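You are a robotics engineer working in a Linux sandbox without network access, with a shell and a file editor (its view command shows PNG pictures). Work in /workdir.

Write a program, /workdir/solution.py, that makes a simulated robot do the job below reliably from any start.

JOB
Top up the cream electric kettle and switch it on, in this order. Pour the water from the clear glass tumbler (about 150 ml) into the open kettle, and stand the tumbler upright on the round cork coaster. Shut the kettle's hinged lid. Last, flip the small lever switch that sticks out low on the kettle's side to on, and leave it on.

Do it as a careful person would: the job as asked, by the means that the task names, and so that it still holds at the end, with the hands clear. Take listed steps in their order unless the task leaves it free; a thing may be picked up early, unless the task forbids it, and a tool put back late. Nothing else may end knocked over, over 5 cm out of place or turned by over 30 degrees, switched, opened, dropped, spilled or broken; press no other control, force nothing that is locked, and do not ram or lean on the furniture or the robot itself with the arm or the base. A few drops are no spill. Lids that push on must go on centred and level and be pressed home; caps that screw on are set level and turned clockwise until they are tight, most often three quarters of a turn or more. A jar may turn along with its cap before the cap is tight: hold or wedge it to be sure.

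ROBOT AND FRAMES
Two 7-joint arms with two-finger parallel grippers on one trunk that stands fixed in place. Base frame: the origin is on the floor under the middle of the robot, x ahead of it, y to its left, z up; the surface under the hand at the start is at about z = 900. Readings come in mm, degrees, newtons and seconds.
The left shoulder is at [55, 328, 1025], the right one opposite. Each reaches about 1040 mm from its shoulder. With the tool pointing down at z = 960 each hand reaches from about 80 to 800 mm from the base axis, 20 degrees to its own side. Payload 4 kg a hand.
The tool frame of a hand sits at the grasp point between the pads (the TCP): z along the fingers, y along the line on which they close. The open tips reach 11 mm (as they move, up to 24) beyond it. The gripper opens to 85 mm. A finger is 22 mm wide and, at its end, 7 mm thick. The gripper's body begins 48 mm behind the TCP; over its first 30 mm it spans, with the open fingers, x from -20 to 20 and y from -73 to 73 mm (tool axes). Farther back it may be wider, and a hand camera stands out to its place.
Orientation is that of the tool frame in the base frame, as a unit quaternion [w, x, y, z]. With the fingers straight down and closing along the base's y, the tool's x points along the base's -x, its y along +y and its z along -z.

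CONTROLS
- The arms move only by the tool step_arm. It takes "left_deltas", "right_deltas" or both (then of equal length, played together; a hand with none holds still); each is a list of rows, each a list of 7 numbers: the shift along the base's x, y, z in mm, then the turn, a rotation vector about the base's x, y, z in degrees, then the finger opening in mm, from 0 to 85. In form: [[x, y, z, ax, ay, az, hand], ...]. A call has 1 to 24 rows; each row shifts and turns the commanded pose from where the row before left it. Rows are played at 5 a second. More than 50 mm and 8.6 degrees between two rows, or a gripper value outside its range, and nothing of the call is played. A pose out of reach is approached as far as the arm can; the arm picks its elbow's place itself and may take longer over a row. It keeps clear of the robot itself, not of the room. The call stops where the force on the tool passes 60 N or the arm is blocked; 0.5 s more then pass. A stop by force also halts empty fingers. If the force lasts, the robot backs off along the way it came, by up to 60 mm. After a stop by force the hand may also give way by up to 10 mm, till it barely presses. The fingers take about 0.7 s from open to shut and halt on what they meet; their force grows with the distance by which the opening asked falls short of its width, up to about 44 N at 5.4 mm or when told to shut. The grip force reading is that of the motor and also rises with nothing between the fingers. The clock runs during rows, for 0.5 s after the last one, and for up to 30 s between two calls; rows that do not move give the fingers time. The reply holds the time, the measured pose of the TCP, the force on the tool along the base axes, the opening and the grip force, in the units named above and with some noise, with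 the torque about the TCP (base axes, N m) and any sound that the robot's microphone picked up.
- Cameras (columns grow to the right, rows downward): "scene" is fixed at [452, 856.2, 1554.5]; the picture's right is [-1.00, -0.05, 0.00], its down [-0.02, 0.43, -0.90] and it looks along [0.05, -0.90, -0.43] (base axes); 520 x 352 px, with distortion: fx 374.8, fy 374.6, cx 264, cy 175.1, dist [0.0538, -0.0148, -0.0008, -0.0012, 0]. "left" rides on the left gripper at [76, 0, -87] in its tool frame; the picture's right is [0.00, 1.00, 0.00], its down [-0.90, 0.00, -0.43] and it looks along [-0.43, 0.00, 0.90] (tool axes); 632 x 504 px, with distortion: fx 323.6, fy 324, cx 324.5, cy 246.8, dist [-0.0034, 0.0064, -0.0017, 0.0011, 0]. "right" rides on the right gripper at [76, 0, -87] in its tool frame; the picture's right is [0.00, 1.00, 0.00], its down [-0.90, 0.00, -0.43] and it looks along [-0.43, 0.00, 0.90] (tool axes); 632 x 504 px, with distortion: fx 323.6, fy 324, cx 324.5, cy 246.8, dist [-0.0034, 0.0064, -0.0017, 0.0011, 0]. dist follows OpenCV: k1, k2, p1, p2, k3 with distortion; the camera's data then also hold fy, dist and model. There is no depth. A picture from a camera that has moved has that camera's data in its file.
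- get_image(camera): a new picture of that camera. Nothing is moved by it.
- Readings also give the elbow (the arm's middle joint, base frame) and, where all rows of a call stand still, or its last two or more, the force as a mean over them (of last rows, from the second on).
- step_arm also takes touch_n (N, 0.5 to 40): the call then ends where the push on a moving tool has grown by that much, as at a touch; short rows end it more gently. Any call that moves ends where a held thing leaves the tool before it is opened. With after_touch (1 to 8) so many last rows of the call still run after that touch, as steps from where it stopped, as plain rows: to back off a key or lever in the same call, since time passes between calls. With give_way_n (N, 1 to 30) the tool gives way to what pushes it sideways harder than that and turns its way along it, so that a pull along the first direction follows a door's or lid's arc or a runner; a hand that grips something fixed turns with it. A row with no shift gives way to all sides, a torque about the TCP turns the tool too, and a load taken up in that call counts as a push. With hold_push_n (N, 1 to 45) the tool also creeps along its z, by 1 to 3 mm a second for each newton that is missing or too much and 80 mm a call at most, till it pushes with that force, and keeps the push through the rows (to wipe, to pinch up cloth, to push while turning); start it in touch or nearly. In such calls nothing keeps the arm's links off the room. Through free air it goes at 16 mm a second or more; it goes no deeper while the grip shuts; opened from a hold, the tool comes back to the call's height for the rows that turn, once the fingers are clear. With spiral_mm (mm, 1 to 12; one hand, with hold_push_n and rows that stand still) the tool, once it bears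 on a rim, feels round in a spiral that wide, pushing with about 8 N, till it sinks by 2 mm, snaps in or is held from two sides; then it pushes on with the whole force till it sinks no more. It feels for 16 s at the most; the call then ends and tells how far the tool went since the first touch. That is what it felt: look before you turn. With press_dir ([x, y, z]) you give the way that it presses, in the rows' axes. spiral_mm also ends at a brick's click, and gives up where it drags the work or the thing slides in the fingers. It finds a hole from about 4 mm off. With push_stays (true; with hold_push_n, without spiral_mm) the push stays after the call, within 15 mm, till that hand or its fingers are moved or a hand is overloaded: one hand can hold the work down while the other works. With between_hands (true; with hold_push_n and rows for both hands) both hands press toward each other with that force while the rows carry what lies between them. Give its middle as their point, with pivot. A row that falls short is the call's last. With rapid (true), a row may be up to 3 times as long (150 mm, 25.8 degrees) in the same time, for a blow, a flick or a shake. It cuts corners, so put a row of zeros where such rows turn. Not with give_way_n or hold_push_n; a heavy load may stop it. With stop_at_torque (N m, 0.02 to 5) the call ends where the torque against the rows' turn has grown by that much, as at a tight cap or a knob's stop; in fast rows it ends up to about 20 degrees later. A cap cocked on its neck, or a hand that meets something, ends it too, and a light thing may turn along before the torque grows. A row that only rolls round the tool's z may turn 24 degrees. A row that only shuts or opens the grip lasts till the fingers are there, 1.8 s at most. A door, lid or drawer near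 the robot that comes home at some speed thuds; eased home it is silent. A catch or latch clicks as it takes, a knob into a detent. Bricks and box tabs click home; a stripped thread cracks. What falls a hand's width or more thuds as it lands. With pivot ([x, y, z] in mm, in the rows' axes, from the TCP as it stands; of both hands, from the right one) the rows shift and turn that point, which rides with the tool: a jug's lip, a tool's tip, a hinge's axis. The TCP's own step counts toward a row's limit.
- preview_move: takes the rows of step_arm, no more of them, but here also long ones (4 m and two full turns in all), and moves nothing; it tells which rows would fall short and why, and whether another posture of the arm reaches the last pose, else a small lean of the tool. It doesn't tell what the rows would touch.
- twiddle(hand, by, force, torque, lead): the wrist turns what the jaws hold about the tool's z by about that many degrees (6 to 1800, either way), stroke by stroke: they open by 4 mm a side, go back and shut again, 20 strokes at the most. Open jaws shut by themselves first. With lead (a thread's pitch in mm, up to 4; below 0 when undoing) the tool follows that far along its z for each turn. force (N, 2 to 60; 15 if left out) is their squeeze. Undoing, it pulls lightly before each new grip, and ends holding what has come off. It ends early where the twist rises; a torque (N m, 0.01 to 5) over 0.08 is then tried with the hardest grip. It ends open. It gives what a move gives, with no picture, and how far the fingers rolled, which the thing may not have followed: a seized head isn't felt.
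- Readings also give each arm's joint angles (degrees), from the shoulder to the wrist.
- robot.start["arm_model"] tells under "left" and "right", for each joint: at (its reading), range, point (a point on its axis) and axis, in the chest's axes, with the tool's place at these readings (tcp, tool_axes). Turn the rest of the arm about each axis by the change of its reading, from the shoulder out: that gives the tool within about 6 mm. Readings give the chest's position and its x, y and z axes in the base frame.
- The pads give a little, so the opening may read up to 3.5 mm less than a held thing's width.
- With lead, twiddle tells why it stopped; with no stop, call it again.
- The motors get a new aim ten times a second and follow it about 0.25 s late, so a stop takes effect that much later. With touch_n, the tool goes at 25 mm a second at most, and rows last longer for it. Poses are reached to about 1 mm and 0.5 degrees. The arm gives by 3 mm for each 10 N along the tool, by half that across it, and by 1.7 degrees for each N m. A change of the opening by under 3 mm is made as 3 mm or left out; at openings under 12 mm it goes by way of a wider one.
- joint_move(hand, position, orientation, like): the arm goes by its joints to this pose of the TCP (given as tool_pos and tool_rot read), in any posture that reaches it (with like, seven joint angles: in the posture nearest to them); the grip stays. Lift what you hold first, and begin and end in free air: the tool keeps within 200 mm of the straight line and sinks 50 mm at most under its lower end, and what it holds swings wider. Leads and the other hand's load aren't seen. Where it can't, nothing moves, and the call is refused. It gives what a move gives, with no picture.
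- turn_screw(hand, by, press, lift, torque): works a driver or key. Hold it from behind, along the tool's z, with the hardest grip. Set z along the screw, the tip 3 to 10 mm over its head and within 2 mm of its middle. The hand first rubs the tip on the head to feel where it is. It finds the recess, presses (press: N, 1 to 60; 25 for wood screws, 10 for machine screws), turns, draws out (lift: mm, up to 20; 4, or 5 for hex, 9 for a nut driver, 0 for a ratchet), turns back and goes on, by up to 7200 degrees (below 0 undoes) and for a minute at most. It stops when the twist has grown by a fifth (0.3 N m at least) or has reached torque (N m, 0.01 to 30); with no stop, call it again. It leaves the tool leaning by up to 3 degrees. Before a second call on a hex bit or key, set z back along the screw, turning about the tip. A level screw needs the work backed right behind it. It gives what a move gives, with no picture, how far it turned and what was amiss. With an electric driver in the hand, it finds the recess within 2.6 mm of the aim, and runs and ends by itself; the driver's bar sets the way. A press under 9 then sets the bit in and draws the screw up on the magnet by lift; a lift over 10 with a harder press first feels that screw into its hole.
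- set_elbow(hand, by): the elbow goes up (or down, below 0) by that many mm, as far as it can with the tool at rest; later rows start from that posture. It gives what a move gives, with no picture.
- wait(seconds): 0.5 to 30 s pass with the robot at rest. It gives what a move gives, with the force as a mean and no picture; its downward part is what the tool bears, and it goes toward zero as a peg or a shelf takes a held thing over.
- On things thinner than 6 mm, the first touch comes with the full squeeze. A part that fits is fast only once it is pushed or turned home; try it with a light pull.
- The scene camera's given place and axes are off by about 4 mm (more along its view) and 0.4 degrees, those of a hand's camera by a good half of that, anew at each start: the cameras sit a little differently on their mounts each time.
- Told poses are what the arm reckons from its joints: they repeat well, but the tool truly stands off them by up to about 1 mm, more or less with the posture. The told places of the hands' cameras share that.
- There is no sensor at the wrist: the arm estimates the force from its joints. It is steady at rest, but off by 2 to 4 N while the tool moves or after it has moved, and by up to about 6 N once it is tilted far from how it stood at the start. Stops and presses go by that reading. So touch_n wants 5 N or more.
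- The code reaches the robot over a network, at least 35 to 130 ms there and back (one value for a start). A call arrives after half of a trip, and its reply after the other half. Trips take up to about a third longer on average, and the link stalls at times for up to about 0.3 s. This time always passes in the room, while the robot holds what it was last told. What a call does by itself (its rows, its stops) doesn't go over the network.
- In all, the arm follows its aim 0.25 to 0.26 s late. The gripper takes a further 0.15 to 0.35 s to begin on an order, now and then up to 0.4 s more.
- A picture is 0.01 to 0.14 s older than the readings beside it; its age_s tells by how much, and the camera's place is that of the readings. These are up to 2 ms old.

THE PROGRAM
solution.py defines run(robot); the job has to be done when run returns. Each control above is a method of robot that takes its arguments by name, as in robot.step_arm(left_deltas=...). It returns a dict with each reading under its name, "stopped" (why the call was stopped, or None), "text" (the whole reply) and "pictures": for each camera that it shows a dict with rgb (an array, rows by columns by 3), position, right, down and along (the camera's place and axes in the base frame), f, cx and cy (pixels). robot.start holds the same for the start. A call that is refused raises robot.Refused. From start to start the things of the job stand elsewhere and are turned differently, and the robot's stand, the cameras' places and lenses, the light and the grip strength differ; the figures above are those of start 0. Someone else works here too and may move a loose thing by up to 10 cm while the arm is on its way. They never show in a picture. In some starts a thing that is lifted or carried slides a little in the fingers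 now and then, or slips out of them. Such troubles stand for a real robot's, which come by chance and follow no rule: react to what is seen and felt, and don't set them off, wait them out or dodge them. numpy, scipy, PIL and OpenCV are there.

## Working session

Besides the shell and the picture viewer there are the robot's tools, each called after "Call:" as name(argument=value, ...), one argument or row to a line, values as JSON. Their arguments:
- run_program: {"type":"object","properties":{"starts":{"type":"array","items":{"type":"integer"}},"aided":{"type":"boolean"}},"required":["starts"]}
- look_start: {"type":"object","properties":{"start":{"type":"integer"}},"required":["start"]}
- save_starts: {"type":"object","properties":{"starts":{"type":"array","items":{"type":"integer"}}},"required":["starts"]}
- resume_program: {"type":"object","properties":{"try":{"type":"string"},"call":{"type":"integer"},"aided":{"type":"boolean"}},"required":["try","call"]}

Start 0 reads:
t: 0.0
left_tool_pos: [373.4, 335.0, 1129.2]
left_tool_rot: [0.001, 0.001, 1.0, 0.0]
left_contact_force: [0.0, 0.0, 0.0]
left_torque: [0.0, 0.0, 0.0]
left_width: 85.1
left_finger_force: 0.1
left_joint angles: [-108.3, -19.6, -78.3, 89.9, -19.3, 93.9, -150.6]
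left_elbow: [96.0, 187.0, 1419.0]
right_tool_pos: [373.0, -335.2, 1129.2]
right_tool_rot: [-0.001, 0.0, 1.0, -0.001]
right_contact_force: [0.0, 0.0, 0.0]
right_torque: [0.0, 0.0, 0.0]
right_width: 85.1
right_finger_force: 0.2
right_joint angles: [80.8, -7.4, 74.2, 92.9, 7.1, 89.2, 173.2]
right_elbow: [62.1, -378.9, 1443.1]
chest position: [-0.0, -0.1, 1024.7]
chest axes: [[1.0, 0.0, 0.0], [0.0, 1.0, 0.0], [0.0, 0.0, 1.0]]
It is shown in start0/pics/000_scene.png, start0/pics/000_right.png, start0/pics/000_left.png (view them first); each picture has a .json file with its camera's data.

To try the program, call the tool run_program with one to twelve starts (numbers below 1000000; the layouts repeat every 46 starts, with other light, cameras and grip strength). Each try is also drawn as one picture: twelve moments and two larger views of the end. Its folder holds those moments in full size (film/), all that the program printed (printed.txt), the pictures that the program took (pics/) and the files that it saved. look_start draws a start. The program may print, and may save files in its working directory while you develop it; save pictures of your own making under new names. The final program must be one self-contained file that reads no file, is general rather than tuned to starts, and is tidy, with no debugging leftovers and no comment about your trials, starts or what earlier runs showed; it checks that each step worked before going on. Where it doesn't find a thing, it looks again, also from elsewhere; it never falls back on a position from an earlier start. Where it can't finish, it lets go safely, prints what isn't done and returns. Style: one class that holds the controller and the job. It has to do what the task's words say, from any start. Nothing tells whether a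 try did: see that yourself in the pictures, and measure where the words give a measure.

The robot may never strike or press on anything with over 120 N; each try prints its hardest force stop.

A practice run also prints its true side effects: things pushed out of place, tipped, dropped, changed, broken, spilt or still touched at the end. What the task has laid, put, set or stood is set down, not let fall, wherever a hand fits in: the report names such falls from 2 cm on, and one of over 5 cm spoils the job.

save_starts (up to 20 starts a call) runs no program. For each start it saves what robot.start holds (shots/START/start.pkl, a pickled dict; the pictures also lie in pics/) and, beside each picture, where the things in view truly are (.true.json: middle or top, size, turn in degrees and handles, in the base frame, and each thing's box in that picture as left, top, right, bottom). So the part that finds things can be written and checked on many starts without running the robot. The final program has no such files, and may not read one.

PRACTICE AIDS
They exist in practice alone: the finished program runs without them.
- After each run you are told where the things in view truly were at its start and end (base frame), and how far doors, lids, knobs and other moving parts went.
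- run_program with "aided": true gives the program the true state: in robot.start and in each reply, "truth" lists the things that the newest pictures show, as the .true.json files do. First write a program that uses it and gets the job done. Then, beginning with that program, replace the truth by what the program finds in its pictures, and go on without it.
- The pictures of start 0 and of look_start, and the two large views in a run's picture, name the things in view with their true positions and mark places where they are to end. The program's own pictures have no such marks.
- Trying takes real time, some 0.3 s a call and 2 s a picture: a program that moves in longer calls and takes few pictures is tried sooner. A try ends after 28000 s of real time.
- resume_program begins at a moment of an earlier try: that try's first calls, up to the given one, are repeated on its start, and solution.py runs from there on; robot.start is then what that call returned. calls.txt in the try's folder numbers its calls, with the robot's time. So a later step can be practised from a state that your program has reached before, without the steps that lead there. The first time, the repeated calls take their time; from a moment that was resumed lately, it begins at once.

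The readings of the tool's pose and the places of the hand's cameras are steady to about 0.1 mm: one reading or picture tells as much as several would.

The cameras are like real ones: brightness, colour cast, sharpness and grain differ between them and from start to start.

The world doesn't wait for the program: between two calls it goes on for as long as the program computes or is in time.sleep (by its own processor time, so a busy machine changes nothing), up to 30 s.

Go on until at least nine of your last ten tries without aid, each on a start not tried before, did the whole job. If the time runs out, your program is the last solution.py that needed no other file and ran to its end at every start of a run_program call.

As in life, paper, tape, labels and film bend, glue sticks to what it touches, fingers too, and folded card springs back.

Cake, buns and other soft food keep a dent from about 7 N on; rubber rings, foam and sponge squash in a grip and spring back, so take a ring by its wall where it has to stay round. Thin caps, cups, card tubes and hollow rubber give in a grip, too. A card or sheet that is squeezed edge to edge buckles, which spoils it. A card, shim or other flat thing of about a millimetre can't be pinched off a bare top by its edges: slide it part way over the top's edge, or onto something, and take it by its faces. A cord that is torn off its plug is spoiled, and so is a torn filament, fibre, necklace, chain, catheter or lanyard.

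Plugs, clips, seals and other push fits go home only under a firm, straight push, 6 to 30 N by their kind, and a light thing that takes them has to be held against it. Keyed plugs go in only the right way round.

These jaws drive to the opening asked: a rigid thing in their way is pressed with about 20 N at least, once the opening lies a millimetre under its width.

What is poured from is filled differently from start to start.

```bash
cd /workdir && ls -laR . | head -50 && cat start0/pics/*.json && nproc && free -g && python3 -c "import numpy, scipy, cv2, PIL, sys; print(sys.version, numpy.__version__, scipy.__version__, cv2.__version__)"; pip list 2>/dev/null
```

```text
.:
total 16
drwxr-xr-x  4 agent agent 4096 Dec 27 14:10 .
drwxr-xr-x 22 root  root  4096 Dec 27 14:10 ..
drwxr-xr-x  2 agent agent 4096 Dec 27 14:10 pics
drwxr-xr-x  3 agent agent 4096 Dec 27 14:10 start0

./pics:
total 8
drwxr-xr-x 2 agent agent 4096 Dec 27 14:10 .
drwxr-xr-x 4 agent agent 4096 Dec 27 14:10 ..

./start0:
total 12
drwxr-xr-x 3 agent agent 4096 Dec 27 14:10 .
drwxr-xr-x 4 agent agent 4096 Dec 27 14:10 ..
drwxr-xr-x 2 agent agent 4096 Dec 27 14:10 pics

./start0/pics:
total 1128
drwxr-xr-x 2 agent agent   4096 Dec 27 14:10 .
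drwxr-xr-x 3 agent agent   4096 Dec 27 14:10 ..
-rw-r--r-- 1 agent agent    272 Jan  1  1970 000_left.json
-rw-r--r-- 1 agent agent 449260 Jan  1  1970 000_left.png
-rw-r--r-- 1 agent agent    273 Jan  1  1970 000_right.json
-rw-r--r-- 1 agent agent 439573 Jan  1  1970 000_right.png
-rw-r--r-- 1 agent agent    277 Jan  1  1970 000_scene.json
-rw-r--r-- 1 agent agent 238358 Jan  1  1970 000_scene.png
{"position": [297.4, 335.7, 1216.3], "right": [0.0025, 1.0, -0.0016], "down": [0.9024, -0.0015, 0.431], "along": [0.431, -0.0025, -0.9024], "f": 323.6, "cx": 324.5, "cy": 246.8, "fy": 324.0, "dist": [-0.0034, 0.0064, -0.0017, 0.0011, 0], "model": "radial", "age_s": 0.021}{"position": [297.1, -335.5, 1216.2], "right": [0.001, 1.0, -0.0026], "down": [0.9037, 0.0002, 0.4283], "along": [0.4283, -0.0028, -0.9037], "f": 323.6, "cx": 324.5, "cy": 246.8, "fy": 324.0, "dist": [-0.0034, 0.0064, -0.0017, 0.0011, 0], "model": "radial", "age_s": 0.033}{"position": [452.0, 856.2, 1554.5], "right": [-0.9986, -0.0535, 0.0], "down": [-0.0229, 0.4274, -0.9038], "along": [0.0484, -0.9025, -0.4281], "f": 374.8, "cx": 264.0, "cy": 175.1, "fy": 374.6, "dist": [0.0538, -0.0148, -0.0008, -0.0012, 0], "model": "radial", "age_s": 0.037}2
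               total        used        free      shared  buff/cache   available
Mem:               3           0           3           0           0           3
Swap:              0           0           0
3.13.15 (main, Aug  5 2026, 12:25:43) [GCC 15.3.0] 2.3.5 1.16.1 4.12.0
```

View /workdir/start0/pics/000_scene.png

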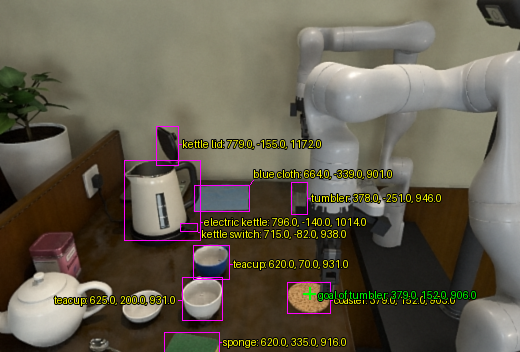

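View /workdir/start0/pics/000_left.png

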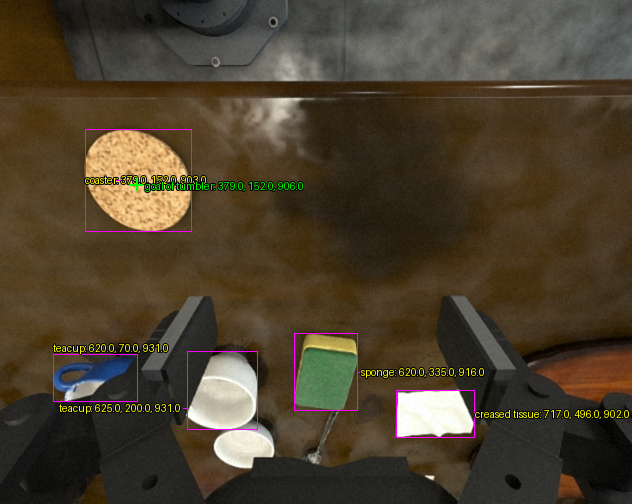

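View /workdir/start0/pics/000_right.png

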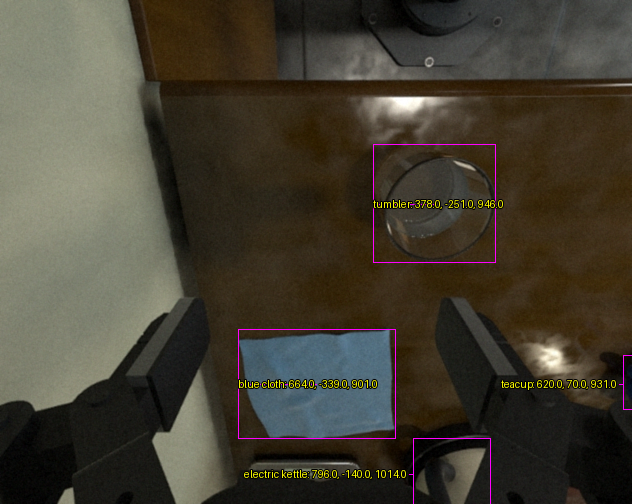

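Call:
save_starts(
  starts=[0,1,2,3,4,5,6,7,8,9,10,11,12,13,14,15,16,17,18,19],
)

```text
shots/0: start.pkl, pics/000_scene.true.json, pics/000_right.true.json, pics/000_left.true.json
shots/1: start.pkl, pics/000_scene.true.json, pics/000_right.true.json, pics/000_left.true.json
shots/2: start.pkl, pics/000_scene.true.json, pics/000_right.true.json, pics/000_left.true.json
shots/3: start.pkl, pics/000_scene.true.json, pics/000_right.true.json, pics/000_left.true.json
shots/4: start.pkl, pics/000_scene.true.json, pics/000_right.true.json, pics/000_left.true.json
shots/5: start.pkl, pics/000_scene.true.json, pics/000_right.true.json, pics/000_left.true.json
shots/6: start.pkl, pics/000_scene.true.json, pics/000_right.true.json, pics/000_left.true.json
shots/7: start.pkl, pics/000_scene.true.json, pics/000_right.true.json, pics/000_left.true.json
shots/8: start.pkl, pics/000_scene.true.json, pics/000_right.true.json, pics/000_left.true.json
shots/9: start.pkl, pics/000_scene.true.json, pics/000_right.true.json, pics/000_left.true.json
shots/10: start.pkl, pics/000_scene.true.json, pics/000_right.true.json, pics/000_left.true.json
shots/11: start.pkl, pics/000_scene.true.json, pics/000_right.true.json, pics/000_left.true.json
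shots/12: start.pkl, pics/000_scene.true.json, pics/000_right.true.json, pics/000_left.true.json
shots/13: start.pkl, pics/000_scene.true.json, pics/000_right.true.json, pics/000_left.true.json
shots/14: start.pkl, pics/000_scene.true.json, pics/000_right.true.json, pics/000_left.true.json
shots/15: start.pkl, pics/000_scene.true.json, pics/000_right.true.json, pics/000_left.true.json
shots/16: start.pkl, pics/000_scene.true.json, pics/000_right.true.json, pics/000_left.true.json
shots/17: start.pkl, pics/000_scene.true.json, pics/000_right.true.json, pics/000_left.true.json
shots/18: start.pkl, pics/000_scene.true.json, pics/000_right.true.json, pics/000_left.true.json
shots/19: start.pkl, pics/000_scene.true.json, pics/000_right.true.json, pics/000_left.true.json
```

```bash
cd /workdir && ls -R shots/0 && cat shots/0/pics/*.true.json && python3 -c "
import pickle
s=pickle.load(open('shots/0/start.pkl','rb'))
for k,v in s.items():
    if k=='pictures':
        for c,p in v.items(): print(c,{a:(b.shape if a=='rgb' else b) for a,b in p.items()})
    else: print(k,v)
"
```

```text
shots/0:
pics
start.pkl

shots/0/pics:
000_left.json
000_left.png
000_left.true.json
000_right.json
000_right.png
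000_right.true.json
000_scene.json
000_scene.png
000_scene.true.json
{"time_s": 0.0, "things": [{"name": "tumbler", "centre": [378.0, -251.0, 946.0], "size": [80.0, 78.0, 92.0], "yaw": -171.0, "tilt": 0, "foot_top_z": [900.0, 992.0]}, {"name": "electric kettle", "centre": [796.0, -140.0, 1014.0], "size": [219.0, 156.0, 196.0], "yaw": -140.0, "tilt": 0, "foot_top_z": [916.0, 1112.0], "handles": [[724.0, -200.0, 1029.0]]}, {"name": "coaster", "top": [379.0, 152.0, 906.0], "size": [80.0, 80.0], "yaw": 61.0}, {"name": "kettle lid", "centre": [779.0, -155.0, 1172.0], "handles": [[763.0, -168.0, 1192.0]], "moves": "turns", "axis": [0.64, -0.77, 0.0], "pivot": [773.0, -160.0, 1115.0], "now": 82.0, "shut_open": [0.0, 82.0]}, {"name": "kettle switch", "centre": [715.0, -82.0, 938.0], "handles": [[711.0, -80.0, 942.0]], "moves": "turns", "axis": [-0.34, -0.94, 0.0], "pivot": [752.0, -95.0, 938.0], "now": 0.0, "shut_open": [0.0, 14.0]}, {"name": "coaster", "centre": [379.0, 152.0, 903.0], "size": [100.0, 100.0, 6.0], "yaw": 61.0, "tilt": 0, "foot_top_z": [900.0, 906.0], "box": [85, 129, 191, 231]}, {"name": "sponge", "centre": [620.0, 335.0, 916.0], "corners": [[669.0, 357.0, 903.0], [581.0, 372.0, 903.0], [571.0, 313.0, 917.0], [659.0, 298.0, 929.0]], "top_z": 932.0, "box": [294, 333, 357, 410]}, {"name": "teacup", "centre": [625.0, 200.0, 931.0], "size": [112.0, 86.0, 62.0], "yaw": -70.0, "tilt": 0, "foot_top_z": [900.0, 962.0], "handles": [[643.0, 151.0, 940.0]], "box": [187, 351, 257, 429]}, {"name": "blue cloth", "centre": [664.0, -339.0, 901.0], "corners": [[764.0, -416.0, 901.0], [743.0, -232.0, 902.0], [559.0, -255.0, 902.0], [576.0, -442.0, 902.0]], "top_z": 906.0, "own_corners": [[559.0, -255.0, 902.0], [576.0, -442.0, 902.0], [764.0, -416.0, 901.0], [743.0, -232.0, 902.0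]], "lies_open": 0.95}, {"name": "teacup", "centre": [620.0, 70.0, 931.0], "size": [112.0, 86.0, 62.0], "yaw": -120.0, "tilt": 0, "foot_top_z": [900.0, 962.0], "handles": [[594.0, 25.0, 940.0]], "box": [53, 354, 137, 401]}, {"name": "creased tissue", "centre": [717.0, 496.0, 902.0], "corners": [[768.0, 443.0, 902.0], [761.0, 554.0, 902.0], [667.0, 549.0, 903.0], [676.0, 437.0, 900.0]], "top_z": 907.0, "own_corners": [[667.0, 549.0, 903.0], [676.0, 437.0, 900.0], [768.0, 443.0, 902.0], [761.0, 554.0, 902.0]], "lies_open": 1.0, "box": [396, 390, 474, 437]}]}{"time_s": 0.0, "things": [{"name": "tumbler", "centre": [378.0, -251.0, 946.0], "size": [80.0, 78.0, 92.0], "yaw": -171.0, "tilt": 0, "foot_top_z": [900.0, 992.0], "box": [373, 144, 495, 262]}, {"name": "electric kettle", "centre": [796.0, -140.0, 1014.0], "size": [219.0, 156.0, 196.0], "yaw": -140.0, "tilt": 0, "foot_top_z": [916.0, 1112.0], "handles": [[724.0, -200.0, 1029.0]], "box": [413, 438, 490, 507]}, {"name": "coaster", "top": [379.0, 152.0, 906.0], "size": [80.0, 80.0], "yaw": 61.0}, {"name": "kettle lid", "centre": [779.0, -155.0, 1172.0], "handles": [[763.0, -168.0, 1192.0]], "moves": "turns", "axis": [0.64, -0.77, 0.0], "pivot": [773.0, -160.0, 1115.0], "now": 82.0, "shut_open": [0.0, 82.0]}, {"name": "kettle switch", "centre": [715.0, -82.0, 938.0], "handles": [[711.0, -80.0, 942.0]], "moves": "turns", "axis": [-0.34, -0.94, 0.0], "pivot": [752.0, -95.0, 938.0], "now": 0.0, "shut_open": [0.0, 14.0]}, {"name": "coaster", "centre": [379.0, 152.0, 903.0], "size": [100.0, 100.0, 6.0], "yaw": 61.0, "tilt": 0, "foot_top_z": [900.0, 906.0]}, {"name": "sponge", "centre": [620.0, 335.0, 916.0], "corners": [[669.0, 357.0, 903.0], [581.0, 372.0, 903.0], [571.0, 313.0, 917.0], [659.0, 298.0, 929.0]], "top_z": 932.0},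 {"name": "teacup", "centre": [625.0, 200.0, 931.0], "size": [112.0, 86.0, 62.0], "yaw": -70.0, "tilt": 0, "foot_top_z": [900.0, 962.0], "handles": [[643.0, 151.0, 940.0]]}, {"name": "blue cloth", "centre": [664.0, -339.0, 901.0], "corners": [[764.0, -416.0, 901.0], [743.0, -232.0, 902.0], [559.0, -255.0, 902.0], [576.0, -442.0, 902.0]], "top_z": 906.0, "own_corners": [[559.0, -255.0, 902.0], [576.0, -442.0, 902.0], [764.0, -416.0, 901.0], [743.0, -232.0, 902.0]], "lies_open": 0.95, "box": [238, 329, 395, 438]}, {"name": "teacup", "centre": [620.0, 70.0, 931.0], "size": [112.0, 86.0, 62.0], "yaw": -120.0, "tilt": 0, "foot_top_z": [900.0, 962.0], "handles": [[594.0, 25.0, 940.0]], "box": [623, 355, 653, 409]}, {"name": "creased tissue", "centre": [717.0, 496.0, 902.0], "corners": [[768.0, 443.0, 902.0], [761.0, 554.0, 902.0], [667.0, 549.0, 903.0], [676.0, 437.0, 900.0]], "top_z": 907.0, "own_corners": [[667.0, 549.0, 903.0], [676.0, 437.0, 900.0], [768.0, 443.0, 902.0], [761.0, 554.0, 902.0]], "lies_open": 1.0}]}{"time_s": 0.0, "things": [{"name": "tumbler", "centre": [378.0, -251.0, 946.0], "size": [80.0, 78.0, 92.0], "yaw": -171.0, "tilt": 0, "foot_top_z": [900.0, 992.0], "box": [291, 182, 307, 214]}, {"name": "electric kettle", "centre": [796.0, -140.0, 1014.0], "size": [219.0, 156.0, 196.0], "yaw": -140.0, "tilt": 0, "foot_top_z": [916.0, 1112.0], "handles": [[724.0, -200.0, 1029.0]], "box": [124, 160, 200, 240]}, {"name": "coaster", "top": [379.0, 152.0, 906.0], "size": [80.0, 80.0], "yaw": 61.0}, {"name": "kettle lid", "centre": [779.0, -155.0, 1172.0], "handles": [[763.0, -168.0, 1192.0]], "moves": "turns", "axis": [0.64, -0.77, 0.0], "pivot": [773.0, -160.0, 1115.0], "now": 82.0, "shut_open": [0.0, 82.0], "box": [156, 126, 178, 165]}, {"name": "kettle switch", "centre":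 [715.0, -82.0, 938.0], "handles": [[711.0, -80.0, 942.0]], "moves": "turns", "axis": [-0.34, -0.94, 0.0], "pivot": [752.0, -95.0, 938.0], "now": 0.0, "shut_open": [0.0, 14.0], "box": [180, 223, 197, 231]}, {"name": "coaster", "centre": [379.0, 152.0, 903.0], "size": [100.0, 100.0, 6.0], "yaw": 61.0, "tilt": 0, "foot_top_z": [900.0, 906.0], "box": [287, 282, 330, 313]}, {"name": "sponge", "centre": [620.0, 335.0, 916.0], "corners": [[669.0, 357.0, 903.0], [581.0, 372.0, 903.0], [571.0, 313.0, 917.0], [659.0, 298.0, 929.0]], "top_z": 932.0, "box": [164, 332, 219, 354]}, {"name": "teacup", "centre": [625.0, 200.0, 931.0], "size": [112.0, 86.0, 62.0], "yaw": -70.0, "tilt": 0, "foot_top_z": [900.0, 962.0], "handles": [[643.0, 151.0, 940.0]], "box": [182, 277, 222, 320]}, {"name": "blue cloth", "centre": [664.0, -339.0, 901.0], "corners": [[764.0, -416.0, 901.0], [743.0, -232.0, 902.0], [559.0, -255.0, 902.0], [576.0, -442.0, 902.0]], "top_z": 906.0, "own_corners": [[559.0, -255.0, 902.0], [576.0, -442.0, 902.0], [764.0, -416.0, 901.0], [743.0, -232.0, 902.0]], "lies_open": 0.95, "box": [194, 185, 249, 211]}, {"name": "teacup", "centre": [620.0, 70.0, 931.0], "size": [112.0, 86.0, 62.0], "yaw": -120.0, "tilt": 0, "foot_top_z": [900.0, 962.0], "handles": [[594.0, 25.0, 940.0]], "box": [193, 245, 229, 279]}, {"name": "creased tissue", "centre": [717.0, 496.0, 902.0], "corners": [[768.0, 443.0, 902.0], [761.0, 554.0, 902.0], [667.0, 549.0, 903.0], [676.0, 437.0, 900.0]], "top_z": 907.0, "own_corners": [[667.0, 549.0, 903.0], [676.0, 437.0, 900.0], [768.0, 443.0, 902.0], [761.0, 554.0, 902.0]], "lies_open": 1.0}]}stopped None
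text t: 0.0
left_tool_pos: [373.4, 335.0, 1129.2]
left_tool_rot: [0.001, 0.001, 1.0, 0.0]
left_contact_force: [0.0, 0.0, 0.0]
left_torque: [0.0, 0.0, 0.0]
left_width: 85.1
left_finger_force: 0.1
left_joint angles: [-108.3, -19.6, -78.3, 89.9, -19.3, 93.9, -150.6]
left_elbow: [96.0, 187.0, 1419.0]
right_tool_pos: [373.0, -335.2, 1129.2]
right_tool_rot: [-0.001, 0.0, 1.0, -0.001]
right_contact_force: [0.0, 0.0, 0.0]
right_torque: [0.0, 0.0, 0.0]
right_width: 85.1
right_finger_force: 0.2
right_joint angles: [80.8, -7.4, 74.2, 92.9, 7.1, 89.2, 173.2]
right_elbow: [62.1, -378.9, 1443.1]
chest position: [-0.0, -0.1, 1024.7]
chest axes: [[1.0, 0.0, 0.0], [0.0, 1.0, 0.0], [0.0, 0.0, 1.0]]
t 0.0
left_tool_pos [373.4, 335.0, 1129.2]
left_tool_rot [0.001, 0.001, 1.0, 0.0]
left_contact_force [0.0, 0.0, 0.0]
left_torque [0.0, 0.0, 0.0]
left_width 85.1
left_finger_force 0.1
left_joint angles [-108.3, -19.6, -78.3, 89.9, -19.3, 93.9, -150.6]
left_elbow [96.0, 187.0, 1419.0]
right_tool_pos [373.0, -335.2, 1129.2]
right_tool_rot [-0.001, 0.0, 1.0, -0.001]
right_contact_force [0.0, 0.0, 0.0]
right_torque [0.0, 0.0, 0.0]
right_width 85.1
right_finger_force 0.2
right_joint angles [80.8, -7.4, 74.2, 92.9, 7.1, 89.2, 173.2]
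right_elbow [62.1, -378.9, 1443.1]
chest position [-0.0, -0.1, 1024.7]
chest axes [[1.0, 0.0, 0.0], [0.0, 1.0, 0.0], [0.0, 0.0, 1.0]]
scene {'position': array([ 452. ,  856.2, 1554.5]), 'right': array([-0.9986, -0.0535,  0.    ]), 'down': array([-0.0229,  0.4274, -0.9038]), 'along': array([ 0.0484, -0.9025, -0.4281]), 'f': 374.8, 'cx': 264.0, 'cy': 175.1, 'fy': 374.6, 'dist': array([ 0.0538, -0.0148, -0.0008, -0.0012,  0.    ]), 'model': 'radial', 'age_s': 0.037, 'rgb': (352, 520, 3)}
right {'position': array([ 297.1, -335.5, 1216.2]), 'right': array([ 0.001 ,  1.    , -0.0026]), 'down': array([9.037e-01, 2.000e-04, 4.283e-01]), 'along': array([ 0.4283, -0.0028, -0.9037]), 'f': 323.6, 'cx': 324.5, 'cy': 246.8, 'fy': 324.0, 'dist': array([-0.0034,  0.0064, -0.0017,  0.0011,  0.    ]), 'model': 'radial', 'age_s': 0.033, 'rgb': (504, 632, 3)}
left {'position': array([ 297.4,  335.7, 1216.3]), 'right': array([ 0.0025,  1.    , -0.0016]), 'down': array([ 0.9024, -0.0015,  0.431 ]), 'along': array([ 0.431 , -0.0025, -0.9024]), 'f': 323.6, 'cx': 324.5, 'cy': 246.8, 'fy': 324.0, 'dist': array([-0.0034,  0.0064, -0.0017,  0.0011,  0.    ]), 'model': 'radial', 'age_s': 0.021, 'rgb': (504, 632, 3)}
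arm_model {'left': {'at': [-108.31, -19.62, -78.28, 89.92, -19.29, 93.91, -150.55], 'range': [[-175.0, 175.0], [-126.0, 126.0], [-175.0, 175.0], [2.0, 145.0], [-175.0, 175.0], [-117.0, 117.0], [-175.0, 175.0]], 'point': [[60.0, 330.0, -128.4], [54.9, 328.3, 0.0], [71.0, 259.2, 198.2], [96.3, 187.0, 394.2], [280.6, 283.7, 406.6], [372.9, 335.3, 414.0], [373.2, 335.1, 246.5]], 'axis': [[0.0, 0.0, -1.0], [-0.9494, -0.3142, 0.0], [0.1055, -0.3188, 0.9419], [-0.4825, 0.8118, 0.3288], [0.8697, 0.4888, 0.0694], [-0.4899, 0.8718, -0.0009], [0.0015, -0.0002, -1.0]], 'slides': [False, False, False, False, False, False, False], 'tcp': [373.4, 335.1, 104.5], 'tool_axes': [[-1.0, 0.002, -0.0015], [0.002, 1.0, -0.0002], [0.0015, -0.0002, -1.0]]}, 'right': {'at': [80.76, -7.36, 74.18, 92.92, 7.13, 89.22, 173.16], 'range': [[-175.0, 175.0], [-126.0, 126.0], [-175.0, 175.0], [2.0, 145.0], [-175.0, 175.0], [-117.0, 117.0], [-175.0, 175.0]], 'point': [[60.0, -330.0, -128.4], [65.3, -330.9, 0.0], [67.3, -358.5, 208.6], [62.2, -378.8, 418.1], [268.4, -347.8, 415.6], [373.5, -335.1, 414.0], [373.2, -335.1, 246.5]], 'axis': [[0.0, 0.0, 1.0], [-0.987, 0.1606, 0.0], [0.0206, 0.1265, -0.9918], [-0.1159, 0.9856, 0.1233], [-0.9928, -0.1187, 0.0156], [-0.1187, 0.9929, -0.0008], [0.0018, 0.001, 1.0]], 'slides': [False, False, False, False, False, False, False], 'tcp': [373.0, -335.2, 104.5], 'tool_axes': [[-1.0, 0.0004, 0.0018], [0.0004, 1.0, -0.001], [-0.0018, -0.001, -1.0]]}}
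```

Call:
save_starts(
  starts=[20,21,22,23,24,25,26,27,28,29,30,31,32,33,34,35],
)

```text
shots/20: start.pkl, pics/000_scene.true.json, pics/000_right.true.json, pics/000_left.true.json
shots/21: start.pkl, pics/000_scene.true.json, pics/000_right.true.json, pics/000_left.true.json
shots/22: start.pkl, pics/000_scene.true.json, pics/000_right.true.json, pics/000_left.true.json
shots/23: start.pkl, pics/000_scene.true.json, pics/000_right.true.json, pics/000_left.true.json
shots/24: start.pkl, pics/000_scene.true.json, pics/000_right.true.json, pics/000_left.true.json
shots/25: start.pkl, pics/000_scene.true.json, pics/000_right.true.json, pics/000_left.true.json
shots/26: start.pkl, pics/000_scene.true.json, pics/000_right.true.json, pics/000_left.true.json
shots/27: start.pkl, pics/000_scene.true.json, pics/000_right.true.json, pics/000_left.true.json
shots/28: start.pkl, pics/000_scene.true.json, pics/000_right.true.json, pics/000_left.true.json
shots/29: start.pkl, pics/000_scene.true.json, pics/000_right.true.json, pics/000_left.true.json
shots/30: start.pkl, pics/000_scene.true.json, pics/000_right.true.json, pics/000_left.true.json
shots/31: start.pkl, pics/000_scene.true.json, pics/000_right.true.json, pics/000_left.true.json
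shots/32: start.pkl, pics/000_scene.true.json, pics/000_right.true.json, pics/000_left.true.json
shots/33: start.pkl, pics/000_scene.true.json, pics/000_right.true.json, pics/000_left.true.json
shots/34: start.pkl, pics/000_scene.true.json, pics/000_right.true.json, pics/000_left.true.json
shots/35: start.pkl, pics/000_scene.true.json, pics/000_right.true.json, pics/000_left.true.json
```

```bash
cd /workdir && mkdir -p dev && cat > dev/summ.py <<'E'
import json,glob,pickle,sys,numpy as np,os
for s in sorted(int(x) for x in os.listdir('shots')):
    T={}
    others=[]
    for c in ['scene','left','right']:
        for t in json.load(open(f'shots/{s}/pics/000_{c}.true.json'))['things']:
            key=t['name']+('T' if 'top' in t else '')
            if key in ('tumbler','electric kettle','coaster','kettle lid','kettle switch'):
                if key not in T: T[key]=dict(t,seen='')
                if 'box' in t: T[key]['seen']+=c[0]
            elif c=='scene' and 'centre' in t: others.append((t['name'],[int(v) for v in t['centre']]))
    st=pickle.load(open(f'shots/{s}/start.pkl','rb'))
    k=T['electric kettle'];t=T['tumbler'];c=T['coaster'];l=T['kettle lid'];w=T['kettle switch']
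    print(s,'K',k['centre'],k['size'],k['yaw'],k['seen'],'| T',t['centre'],t['size'],t['seen'],'| C',c['centre'],c['size'],c['seen'],'| L',l['now'],l['pivot'],'| S',w['centre'],w['shut_open'],w['seen'])
    if len(sys.argv)>1: print('     ',others, st['left_tool_pos'],st['pictures']['scene']['position'],st['pictures']['scene']['f'],st['pictures']['left']['f'],st['pictures']['left']['rgb'].shape)
E
python3 dev/summ.py
```

```text
0 K [796.0, -140.0, 1014.0] [219.0, 156.0, 196.0] -140.0 sr | T [378.0, -251.0, 946.0] [80.0, 78.0, 92.0] sr | C [379.0, 152.0, 903.0] [100.0, 100.0, 6.0] sl | L 82.0 [773.0, -160.0, 1115.0] | S [715.0, -82.0, 938.0] [0.0, 14.0] s
1 K [796.0, -140.0, 1014.0] [219.0, 156.0, 196.0] -140.0 slr | T [392.0, -111.0, 946.0] [80.0, 78.0, 92.0] sr | C [454.0, 161.0, 903.0] [100.0, 100.0, 6.0] sl | L 82.0 [773.0, -160.0, 1115.0] | S [715.0, -82.0, 938.0] [0.0, 14.0] s
2 K [746.0, -140.0, 1014.0] [219.0, 156.0, 196.0] -140.0 sr | T [425.0, -135.0, 946.0] [80.0, 78.0, 92.0] sr | C [402.0, 183.0, 903.0] [100.0, 100.0, 6.0] sl | L 82.0 [723.0, -160.0, 1115.0] | S [665.0, -82.0, 938.0] [0.0, 14.0] slr
3 K [746.0, -140.0, 1014.0] [219.0, 156.0, 196.0] -140.0 sr | T [305.0, -217.0, 946.0] [80.0, 78.0, 92.0] sr | C [297.0, 58.0, 903.0] [100.0, 100.0, 6.0] sl | L 82.0 [723.0, -160.0, 1115.0] | S [665.0, -82.0, 938.0] [0.0, 14.0] s
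4 K [746.0, -140.0, 1014.0] [219.0, 156.0, 196.0] -140.0 sr | T [420.0, -119.0, 946.0] [80.0, 78.0, 92.0] sr | C [290.0, 315.0, 903.0] [100.0, 100.0, 6.0] sl | L 82.0 [723.0, -160.0, 1115.0] | S [665.0, -82.0, 938.0] [0.0, 14.0] s
5 K [796.0, -140.0, 1014.0] [219.0, 156.0, 196.0] -140.0 sr | T [482.0, -277.0, 946.0] [80.0, 78.0, 92.0] sr | C [337.0, 187.0, 903.0] [100.0, 100.0, 6.0] sl | L 82.0 [773.0, -160.0, 1115.0] | S [715.0, -82.0, 938.0] [0.0, 14.0] s
6 K [746.0, -190.0, 1014.0] [219.0, 156.0, 196.0] -140.0 sr | T [283.0, -54.0, 946.0] [80.0, 78.0, 92.0] sr | C [321.0, 93.0, 903.0] [100.0, 100.0, 6.0] sl | L 82.0 [723.0, -210.0, 1115.0] | S [665.0, -132.0, 938.0] [0.0, 14.0] sr
7 K [746.0, -140.0, 1014.0] [219.0, 156.0, 196.0] -140.0 sr | T [289.0, 99.0, 946.0] [80.0, 78.0, 92.0] sl | C [326.0, -76.0, 903.0] [100.0, 100.0, 6.0] sr | L 82.0 [723.0, -160.0, 1115.0] | S [665.0, -82.0, 938.0] [0.0, 14.0] sr
8 K [746.0, -140.0, 1014.0] [219.0, 156.0, 196.0] -140.0 sr | T [279.0, 81.0, 946.0] [80.0, 78.0, 92.0] sl | C [287.0, -54.0, 903.0] [100.0, 100.0, 6.0] sr | L 82.0 [723.0, -160.0, 1115.0] | S [665.0, -82.0, 938.0] [0.0, 14.0] s
9 K [796.0, -190.0, 1014.0] [219.0, 156.0, 196.0] -140.0 sr | T [380.0, -203.0, 946.0] [80.0, 78.0, 92.0] sr | C [413.0, 131.0, 903.0] [100.0, 100.0, 6.0] sl | L 82.0 [773.0, -210.0, 1115.0] | S [715.0, -132.0, 938.0] [0.0, 14.0] sr
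10 K [746.0, -140.0, 1014.0] [219.0, 156.0, 196.0] -140.0 sr | T [291.0, -52.0, 946.0] [80.0, 78.0, 92.0] s | C [281.0, 132.0, 903.0] [100.0, 100.0, 6.0] sl | L 82.0 [723.0, -160.0, 1115.0] | S [665.0, -82.0, 938.0] [0.0, 14.0] slr
11 K [746.0, -140.0, 1014.0] [219.0, 156.0, 196.0] -140.0 sr | T [297.0, 115.0, 946.0] [80.0, 78.0, 92.0] sl | C [306.0, 264.0, 903.0] [100.0, 100.0, 6.0] sl | L 82.0 [723.0, -160.0, 1115.0] | S [665.0, -82.0, 938.0] [0.0, 14.0] slr
12 K [746.0, -190.0, 1014.0] [219.0, 156.0, 196.0] -140.0 slr | T [548.0, -146.0, 946.0] [80.0, 78.0, 92.0] sr | C [327.0, 147.0, 903.0] [100.0, 100.0, 6.0] sl | L 82.0 [723.0, -210.0, 1115.0] | S [665.0, -132.0, 938.0] [0.0, 14.0] sr
13 K [746.0, -140.0, 1014.0] [219.0, 156.0, 196.0] -140.0 sr | T [548.0, -77.0, 946.0] [80.0, 78.0, 92.0] slr | C [297.0, 84.0, 903.0] [100.0, 100.0, 6.0] sl | L 82.0 [723.0, -160.0, 1115.0] | S [665.0, -82.0, 938.0] [0.0, 14.0] sr
14 K [746.0, -140.0, 1014.0] [219.0, 156.0, 196.0] -140.0 sr | T [282.0, -26.0, 946.0] [80.0, 78.0, 92.0] s | C [371.0, 155.0, 903.0] [100.0, 100.0, 6.0] sl | L 82.0 [723.0, -160.0, 1115.0] | S [665.0, -82.0, 938.0] [0.0, 14.0] sr
15 K [746.0, -140.0, 1014.0] [219.0, 156.0, 196.0] -140.0 slr | T [393.0, -220.0, 946.0] [80.0, 78.0, 92.0] sr | C [324.0, 131.0, 903.0] [100.0, 100.0, 6.0] sl | L 82.0 [723.0, -160.0, 1115.0] | S [665.0, -82.0, 938.0] [0.0, 14.0] s
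16 K [746.0, -140.0, 1014.0] [219.0, 156.0, 196.0] -140.0 sr | T [416.0, -156.0, 946.0] [80.0, 78.0, 92.0] sr | C [351.0, 126.0, 903.0] [100.0, 100.0, 6.0] sl | L 82.0 [723.0, -160.0, 1115.0] | S [665.0, -82.0, 938.0] [0.0, 14.0] s
17 K [746.0, -140.0, 1014.0] [219.0, 156.0, 196.0] -140.0 sr | T [513.0, -76.0, 946.0] [80.0, 78.0, 92.0] slr | C [308.0, 227.0, 903.0] [100.0, 100.0, 6.0] sl | L 82.0 [723.0, -160.0, 1115.0] | S [665.0, -82.0, 938.0] [0.0, 14.0] slr
18 K [746.0, -190.0, 1014.0] [219.0, 156.0, 196.0] -140.0 sr | T [354.0, -181.0, 946.0] [80.0, 78.0, 92.0] sr | C [436.0, 96.0, 903.0] [100.0, 100.0, 6.0] sl | L 82.0 [723.0, -210.0, 1115.0] | S [665.0, -132.0, 938.0] [0.0, 14.0] sr
19 K [746.0, -140.0, 1014.0] [219.0, 156.0, 196.0] -140.0 sr | T [414.0, 1.0, 946.0] [80.0, 78.0, 92.0] slr | C [363.0, 300.0, 903.0] [100.0, 100.0, 6.0] sl | L 82.0 [723.0, -160.0, 1115.0] | S [665.0, -82.0, 938.0] [0.0, 14.0] sl
20 K [796.0, -190.0, 1014.0] [219.0, 156.0, 196.0] -140.0 sr | T [494.0, -163.0, 946.0] [80.0, 78.0, 92.0] sr | C [448.0, 139.0, 903.0] [100.0, 100.0, 6.0] sl | L 82.0 [773.0, -210.0, 1115.0] | S [715.0, -132.0, 938.0] [0.0, 14.0] sr
21 K [796.0, -140.0, 1014.0] [219.0, 156.0, 196.0] -140.0 slr | T [414.0, -146.0, 946.0] [80.0, 78.0, 92.0] sr | C [420.0, 234.0, 903.0] [100.0, 100.0, 6.0] sl | L 82.0 [773.0, -160.0, 1115.0] | S [715.0, -82.0, 938.0] [0.0, 14.0] s
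22 K [746.0, -190.0, 1014.0] [219.0, 156.0, 196.0] -140.0 sr | T [369.0, -197.0, 946.0] [80.0, 78.0, 92.0] sr | C [313.0, 169.0, 903.0] [100.0, 100.0, 6.0] sl | L 82.0 [723.0, -210.0, 1115.0] | S [665.0, -132.0, 938.0] [0.0, 14.0] sr
23 K [746.0, -140.0, 1014.0] [219.0, 156.0, 196.0] -140.0 slr | T [310.0, 28.0, 946.0] [80.0, 78.0, 92.0] sl | C [362.0, 202.0, 903.0] [100.0, 100.0, 6.0] sl | L 82.0 [723.0, -160.0, 1115.0] | S [665.0, -82.0, 938.0] [0.0, 14.0] s
24 K [746.0, -190.0, 1014.0] [219.0, 156.0, 196.0] -140.0 sr | T [410.0, -131.0, 946.0] [80.0, 78.0, 92.0] sr | C [333.0, 29.0, 903.0] [100.0, 100.0, 6.0] sl | L 82.0 [723.0, -210.0, 1115.0] | S [665.0, -132.0, 938.0] [0.0, 14.0] sr
25 K [746.0, -190.0, 1014.0] [219.0, 156.0, 196.0] -140.0 sr | T [414.0, -134.0, 946.0] [80.0, 78.0, 92.0] sr | C [304.0, 136.0, 903.0] [100.0, 100.0, 6.0] sl | L 82.0 [723.0, -210.0, 1115.0] | S [665.0, -132.0, 938.0] [0.0, 14.0] s
26 K [746.0, -190.0, 1014.0] [219.0, 156.0, 196.0] -140.0 sr | T [274.0, -53.0, 946.0] [80.0, 78.0, 92.0] sr | C [289.0, 122.0, 903.0] [100.0, 100.0, 6.0] sl | L 82.0 [723.0, -210.0, 1115.0] | S [665.0, -132.0, 938.0] [0.0, 14.0] sr
27 K [796.0, -140.0, 1014.0] [219.0, 156.0, 196.0] -140.0 slr | T [421.0, 42.0, 946.0] [80.0, 78.0, 92.0] slr | C [349.0, 239.0, 903.0] [100.0, 100.0, 6.0] sl | L 82.0 [773.0, -160.0, 1115.0] | S [715.0, -82.0, 938.0] [0.0, 14.0] s
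28 K [746.0, -140.0, 1014.0] [219.0, 156.0, 196.0] -140.0 slr | T [348.0, -105.0, 946.0] [80.0, 78.0, 92.0] sr | C [288.0, 37.0, 903.0] [100.0, 100.0, 6.0] sl | L 82.0 [723.0, -160.0, 1115.0] | S [665.0, -82.0, 938.0] [0.0, 14.0] s
29 K [796.0, -140.0, 1014.0] [219.0, 156.0, 196.0] -140.0 sr | T [462.0, -151.0, 946.0] [80.0, 78.0, 92.0] sr | C [345.0, 142.0, 903.0] [100.0, 100.0, 6.0] sl | L 82.0 [773.0, -160.0, 1115.0] | S [715.0, -82.0, 938.0] [0.0, 14.0] s
30 K [796.0, -140.0, 1014.0] [219.0, 156.0, 196.0] -140.0 sr | T [421.0, -140.0, 946.0] [80.0, 78.0, 92.0] sr | C [346.0, 298.0, 903.0] [100.0, 100.0, 6.0] sl | L 82.0 [773.0, -160.0, 1115.0] | S [715.0, -82.0, 938.0] [0.0, 14.0] s
31 K [746.0, -190.0, 1014.0] [219.0, 156.0, 196.0] -140.0 sr | T [322.0, -290.0, 946.0] [80.0, 78.0, 92.0] sr | C [325.0, -47.0, 903.0] [100.0, 100.0, 6.0] sr | L 82.0 [723.0, -210.0, 1115.0] | S [665.0, -132.0, 938.0] [0.0, 14.0] sr
32 K [746.0, -140.0, 1014.0] [219.0, 156.0, 196.0] -140.0 sr | T [354.0, -139.0, 946.0] [80.0, 78.0, 92.0] sr | C [288.0, 281.0, 903.0] [100.0, 100.0, 6.0] sl | L 82.0 [723.0, -160.0, 1115.0] | S [665.0, -82.0, 938.0] [0.0, 14.0] sl
33 K [746.0, -240.0, 1014.0] [219.0, 156.0, 196.0] -140.0 sr | T [449.0, -370.0, 946.0] [80.0, 78.0, 92.0] sr | C [403.0, -100.0, 903.0] [100.0, 100.0, 6.0] sr | L 82.0 [723.0, -260.0, 1115.0] | S [665.0, -182.0, 938.0] [0.0, 14.0] sr
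34 K [746.0, -140.0, 1014.0] [219.0, 156.0, 196.0] -140.0 sr | T [294.0, -159.0, 946.0] [80.0, 78.0, 92.0] s | C [333.0, 52.0, 903.0] [100.0, 100.0, 6.0] sl | L 82.0 [723.0, -160.0, 1115.0] | S [665.0, -82.0, 938.0] [0.0, 14.0] slr
35 K [746.0, -140.0, 1014.0] [219.0, 156.0, 196.0] -140.0 slr | T [312.0, -90.0, 946.0] [80.0, 78.0, 92.0] s | C [310.0, 58.0, 903.0] [100.0, 100.0, 6.0] sl | L 82.0 [723.0, -160.0, 1115.0] | S [665.0, -82.0, 938.0] [0.0, 14.0] sr
```

```bash
cd /workdir && python3 dev/summ.py v | grep -v '^[0-9]' | cut -c1-330 | head -14; cat > dev/mont.py <<'E'
import pickle,sys,numpy as np,cv2
cam=sys.argv[1]; out=sys.argv[2]; ss=[int(x) for x in sys.argv[3:]]
ims=[]
for s in ss:
    st=pickle.load(open(f'shots/{s}/start.pkl','rb'))
    im=st['pictures'][cam]['rgb'][:,:,::-1].copy()
    im=cv2.resize(im,(520,int(520*im.shape[0]/im.shape[1]))) if cam!='scene' else im
    cv2.putText(im,str(s),(5,20),0,0.7,(0,255,255),2)
    ims.append(im)
h=max(i.shape[0] for i in ims); w=max(i.shape[1] for i in ims)
ims=[cv2.copyMakeBorder(i,0,h-i.shape[0],0,w-i.shape[1],0) for i in ims]
while len(ims)%3: ims.append(ims[0]*0)
cv2.imwrite(out,np.vstack([np.hstack(ims[i:i+3]) for i in range(0,len(ims),3)]))
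E
python3 dev/mont.py scene dev/m1.png 1 2 3 6 7 10 12 13 33; python3 dev/mont.py right dev/m2.png 1 2 3 6 7 10 12 13 33
```

```text
      [('sponge', [620, 335, 916]), ('teacup', [625, 200, 931]), ('blue cloth', [664, -339, 901]), ('teacup', [620, 70, 931]), ('creased tissue', [717, 496, 902])] [373.4, 335.0, 1129.2] [ 452.   856.2 1554.5] 374.8 323.6 (504, 632, 3)
      [('sponge', [620, 335, 916]), ('teacup', [625, 200, 931]), ('blue cloth', [664, -339, 901]), ('teacup', [620, 70, 931]), ('tea drawer', [506, 235, 746]), ('creased tissue', [717, 496, 902])] [373.9, 335.2, 1130.0] [ 148.1 1539.2 1736.7] 467.1 323.6 (504, 632, 3)
      [('blue cloth', [614, -339, 901]), ('sponge', [570, 335, 916]), ('teacup', [575, 200, 931]), ('kitchen scale tare button', [774, -420, 919]), ('teacup', [570, 70, 931]), ('creased tissue', [667, 496, 902]), ('tea drawer', [456, 235, 746]), ('kettle base', [770, -120, 911]), ('dip dish', [705, 220, 915]), ('kitchen scale', 
      [('sponge', [570, 335, 916]), ('teacup', [575, 200, 931]), ('blue cloth', [614, -339, 901]), ('teacup', [570, 70, 931]), ('creased tissue', [667, 496, 902]), ('dip dish', [705, 220, 915]), ('teaspoon', [720, 330, 907])] [373.6, 335.5, 1129.0] [ 974.1  745.5 1471.8] 463.5 323.6 (504, 632, 3)
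      [('sponge', [570, 335, 916]), ('teacup', [575, 200, 931]), ('blue cloth', [614, -339, 901]), ('teacup', [570, 70, 931]), ('creased tissue', [667, 496, 902]), ('dip dish', [705, 220, 915]), ('teaspoon', [720, 330, 907])] [373.7, 335.2, 1129.4] [ 476.   971.1 1381.7] 351.9 323.6 (504, 632, 3)
      [('sponge', [620, 335, 916]), ('teacup', [625, 200, 931]), ('blue cloth', [664, -339, 901]), ('teacup', [620, 70, 931]), ('creased tissue', [717, 496, 902])] [374.3, 336.1, 1129.6] [ 457.8 1192.1 1575.9] 467.1 323.6 (504, 632, 3)
      [('sponge', [570, 285, 916]), ('teacup', [575, 150, 931]), ('blue cloth', [614, -389, 901]), ('creased tissue', [667, 446, 902]), ('teacup', [570, 20, 931]), ('dip dish', [705, 170, 915]), ('teaspoon', [720, 280, 907])] [373.9, 335.4, 1129.7] [ 297.4 1237.9 1650.1] 467.1 323.6 (504, 632, 3)
      [('blue cloth', [614, -339, 901]), ('sponge', [570, 335, 916]), ('teacup', [575, 200, 931]), ('kitchen scale tare button', [774, -420, 919]), ('teacup', [570, 70, 931]), ('creased tissue', [667, 496, 902]), ('kettle base', [770, -120, 911]), ('dip dish', [705, 220, 915]), ('kitchen scale', [860, -365, 909]), ('teaspoon', [
      [('sponge', [570, 335, 916]), ('teacup', [575, 200, 931]), ('blue cloth', [614, -339, 901]), ('teacup', [570, 70, 931]), ('creased tissue', [667, 496, 902]), ('dip dish', [705, 220, 915]), ('teaspoon', [720, 330, 907])] [373.3, 335.7, 1129.3] [ 253.9 1546.2 1877.4] 467.1 323.6 (504, 632, 3)
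      [('sponge', [620, 285, 916]), ('teacup', [625, 150, 931]), ('blue cloth', [664, -389, 901]), ('creased tissue', [717, 446, 902]), ('teacup', [620, 20, 931])] [373.8, 335.6, 1129.8] [ 497.6  931.8 1428.4] 416.1 323.6 (504, 632, 3)
      [('blue cloth', [614, -339, 901]), ('sponge', [570, 335, 916]), ('teacup', [575, 200, 931]), ('kitchen scale tare button', [774, -420, 919]), ('teacup', [570, 70, 931]), ('creased tissue', [667, 496, 902]), ('kettle base', [770, -120, 911]), ('dip dish', [705, 220, 915]), ('kitchen scale', [860, -365, 909]), ('teaspoon', [
      [('blue cloth', [614, -339, 901]), ('sponge', [570, 335, 916]), ('teacup', [575, 200, 931]), ('kitchen scale tare button', [774, -420, 919]), ('teacup', [570, 70, 931]), ('creased tissue', [667, 496, 902]), ('kettle base', [770, -120, 911]), ('dip dish', [705, 220, 915]), ('kitchen scale', [860, -365, 909]), ('teaspoon', [
      [('sponge', [570, 285, 916]), ('teacup', [575, 150, 931]), ('blue cloth', [614, -389, 901]), ('creased tissue', [667, 446, 902]), ('teacup', [570, 20, 931]), ('dip dish', [705, 170, 915]), ('teaspoon', [720, 280, 907])] [374.1, 335.4, 1129.8] [ 510.   851.4 1481.2] 368.8 323.6 (504, 632, 3)
      [('blue cloth', [614, -339, 901]), ('sponge', [570, 335, 916]), ('teacup', [575, 200, 931]), ('kitchen scale tare button', [774, -420, 919]), ('teacup', [570, 70, 931]), ('creased tissue', [667, 496, 902]), ('kettle base', [770, -120, 911]), ('dip dish', [705, 220, 915]), ('kitchen scale', [860, -365, 909]), ('teaspoon', [
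```

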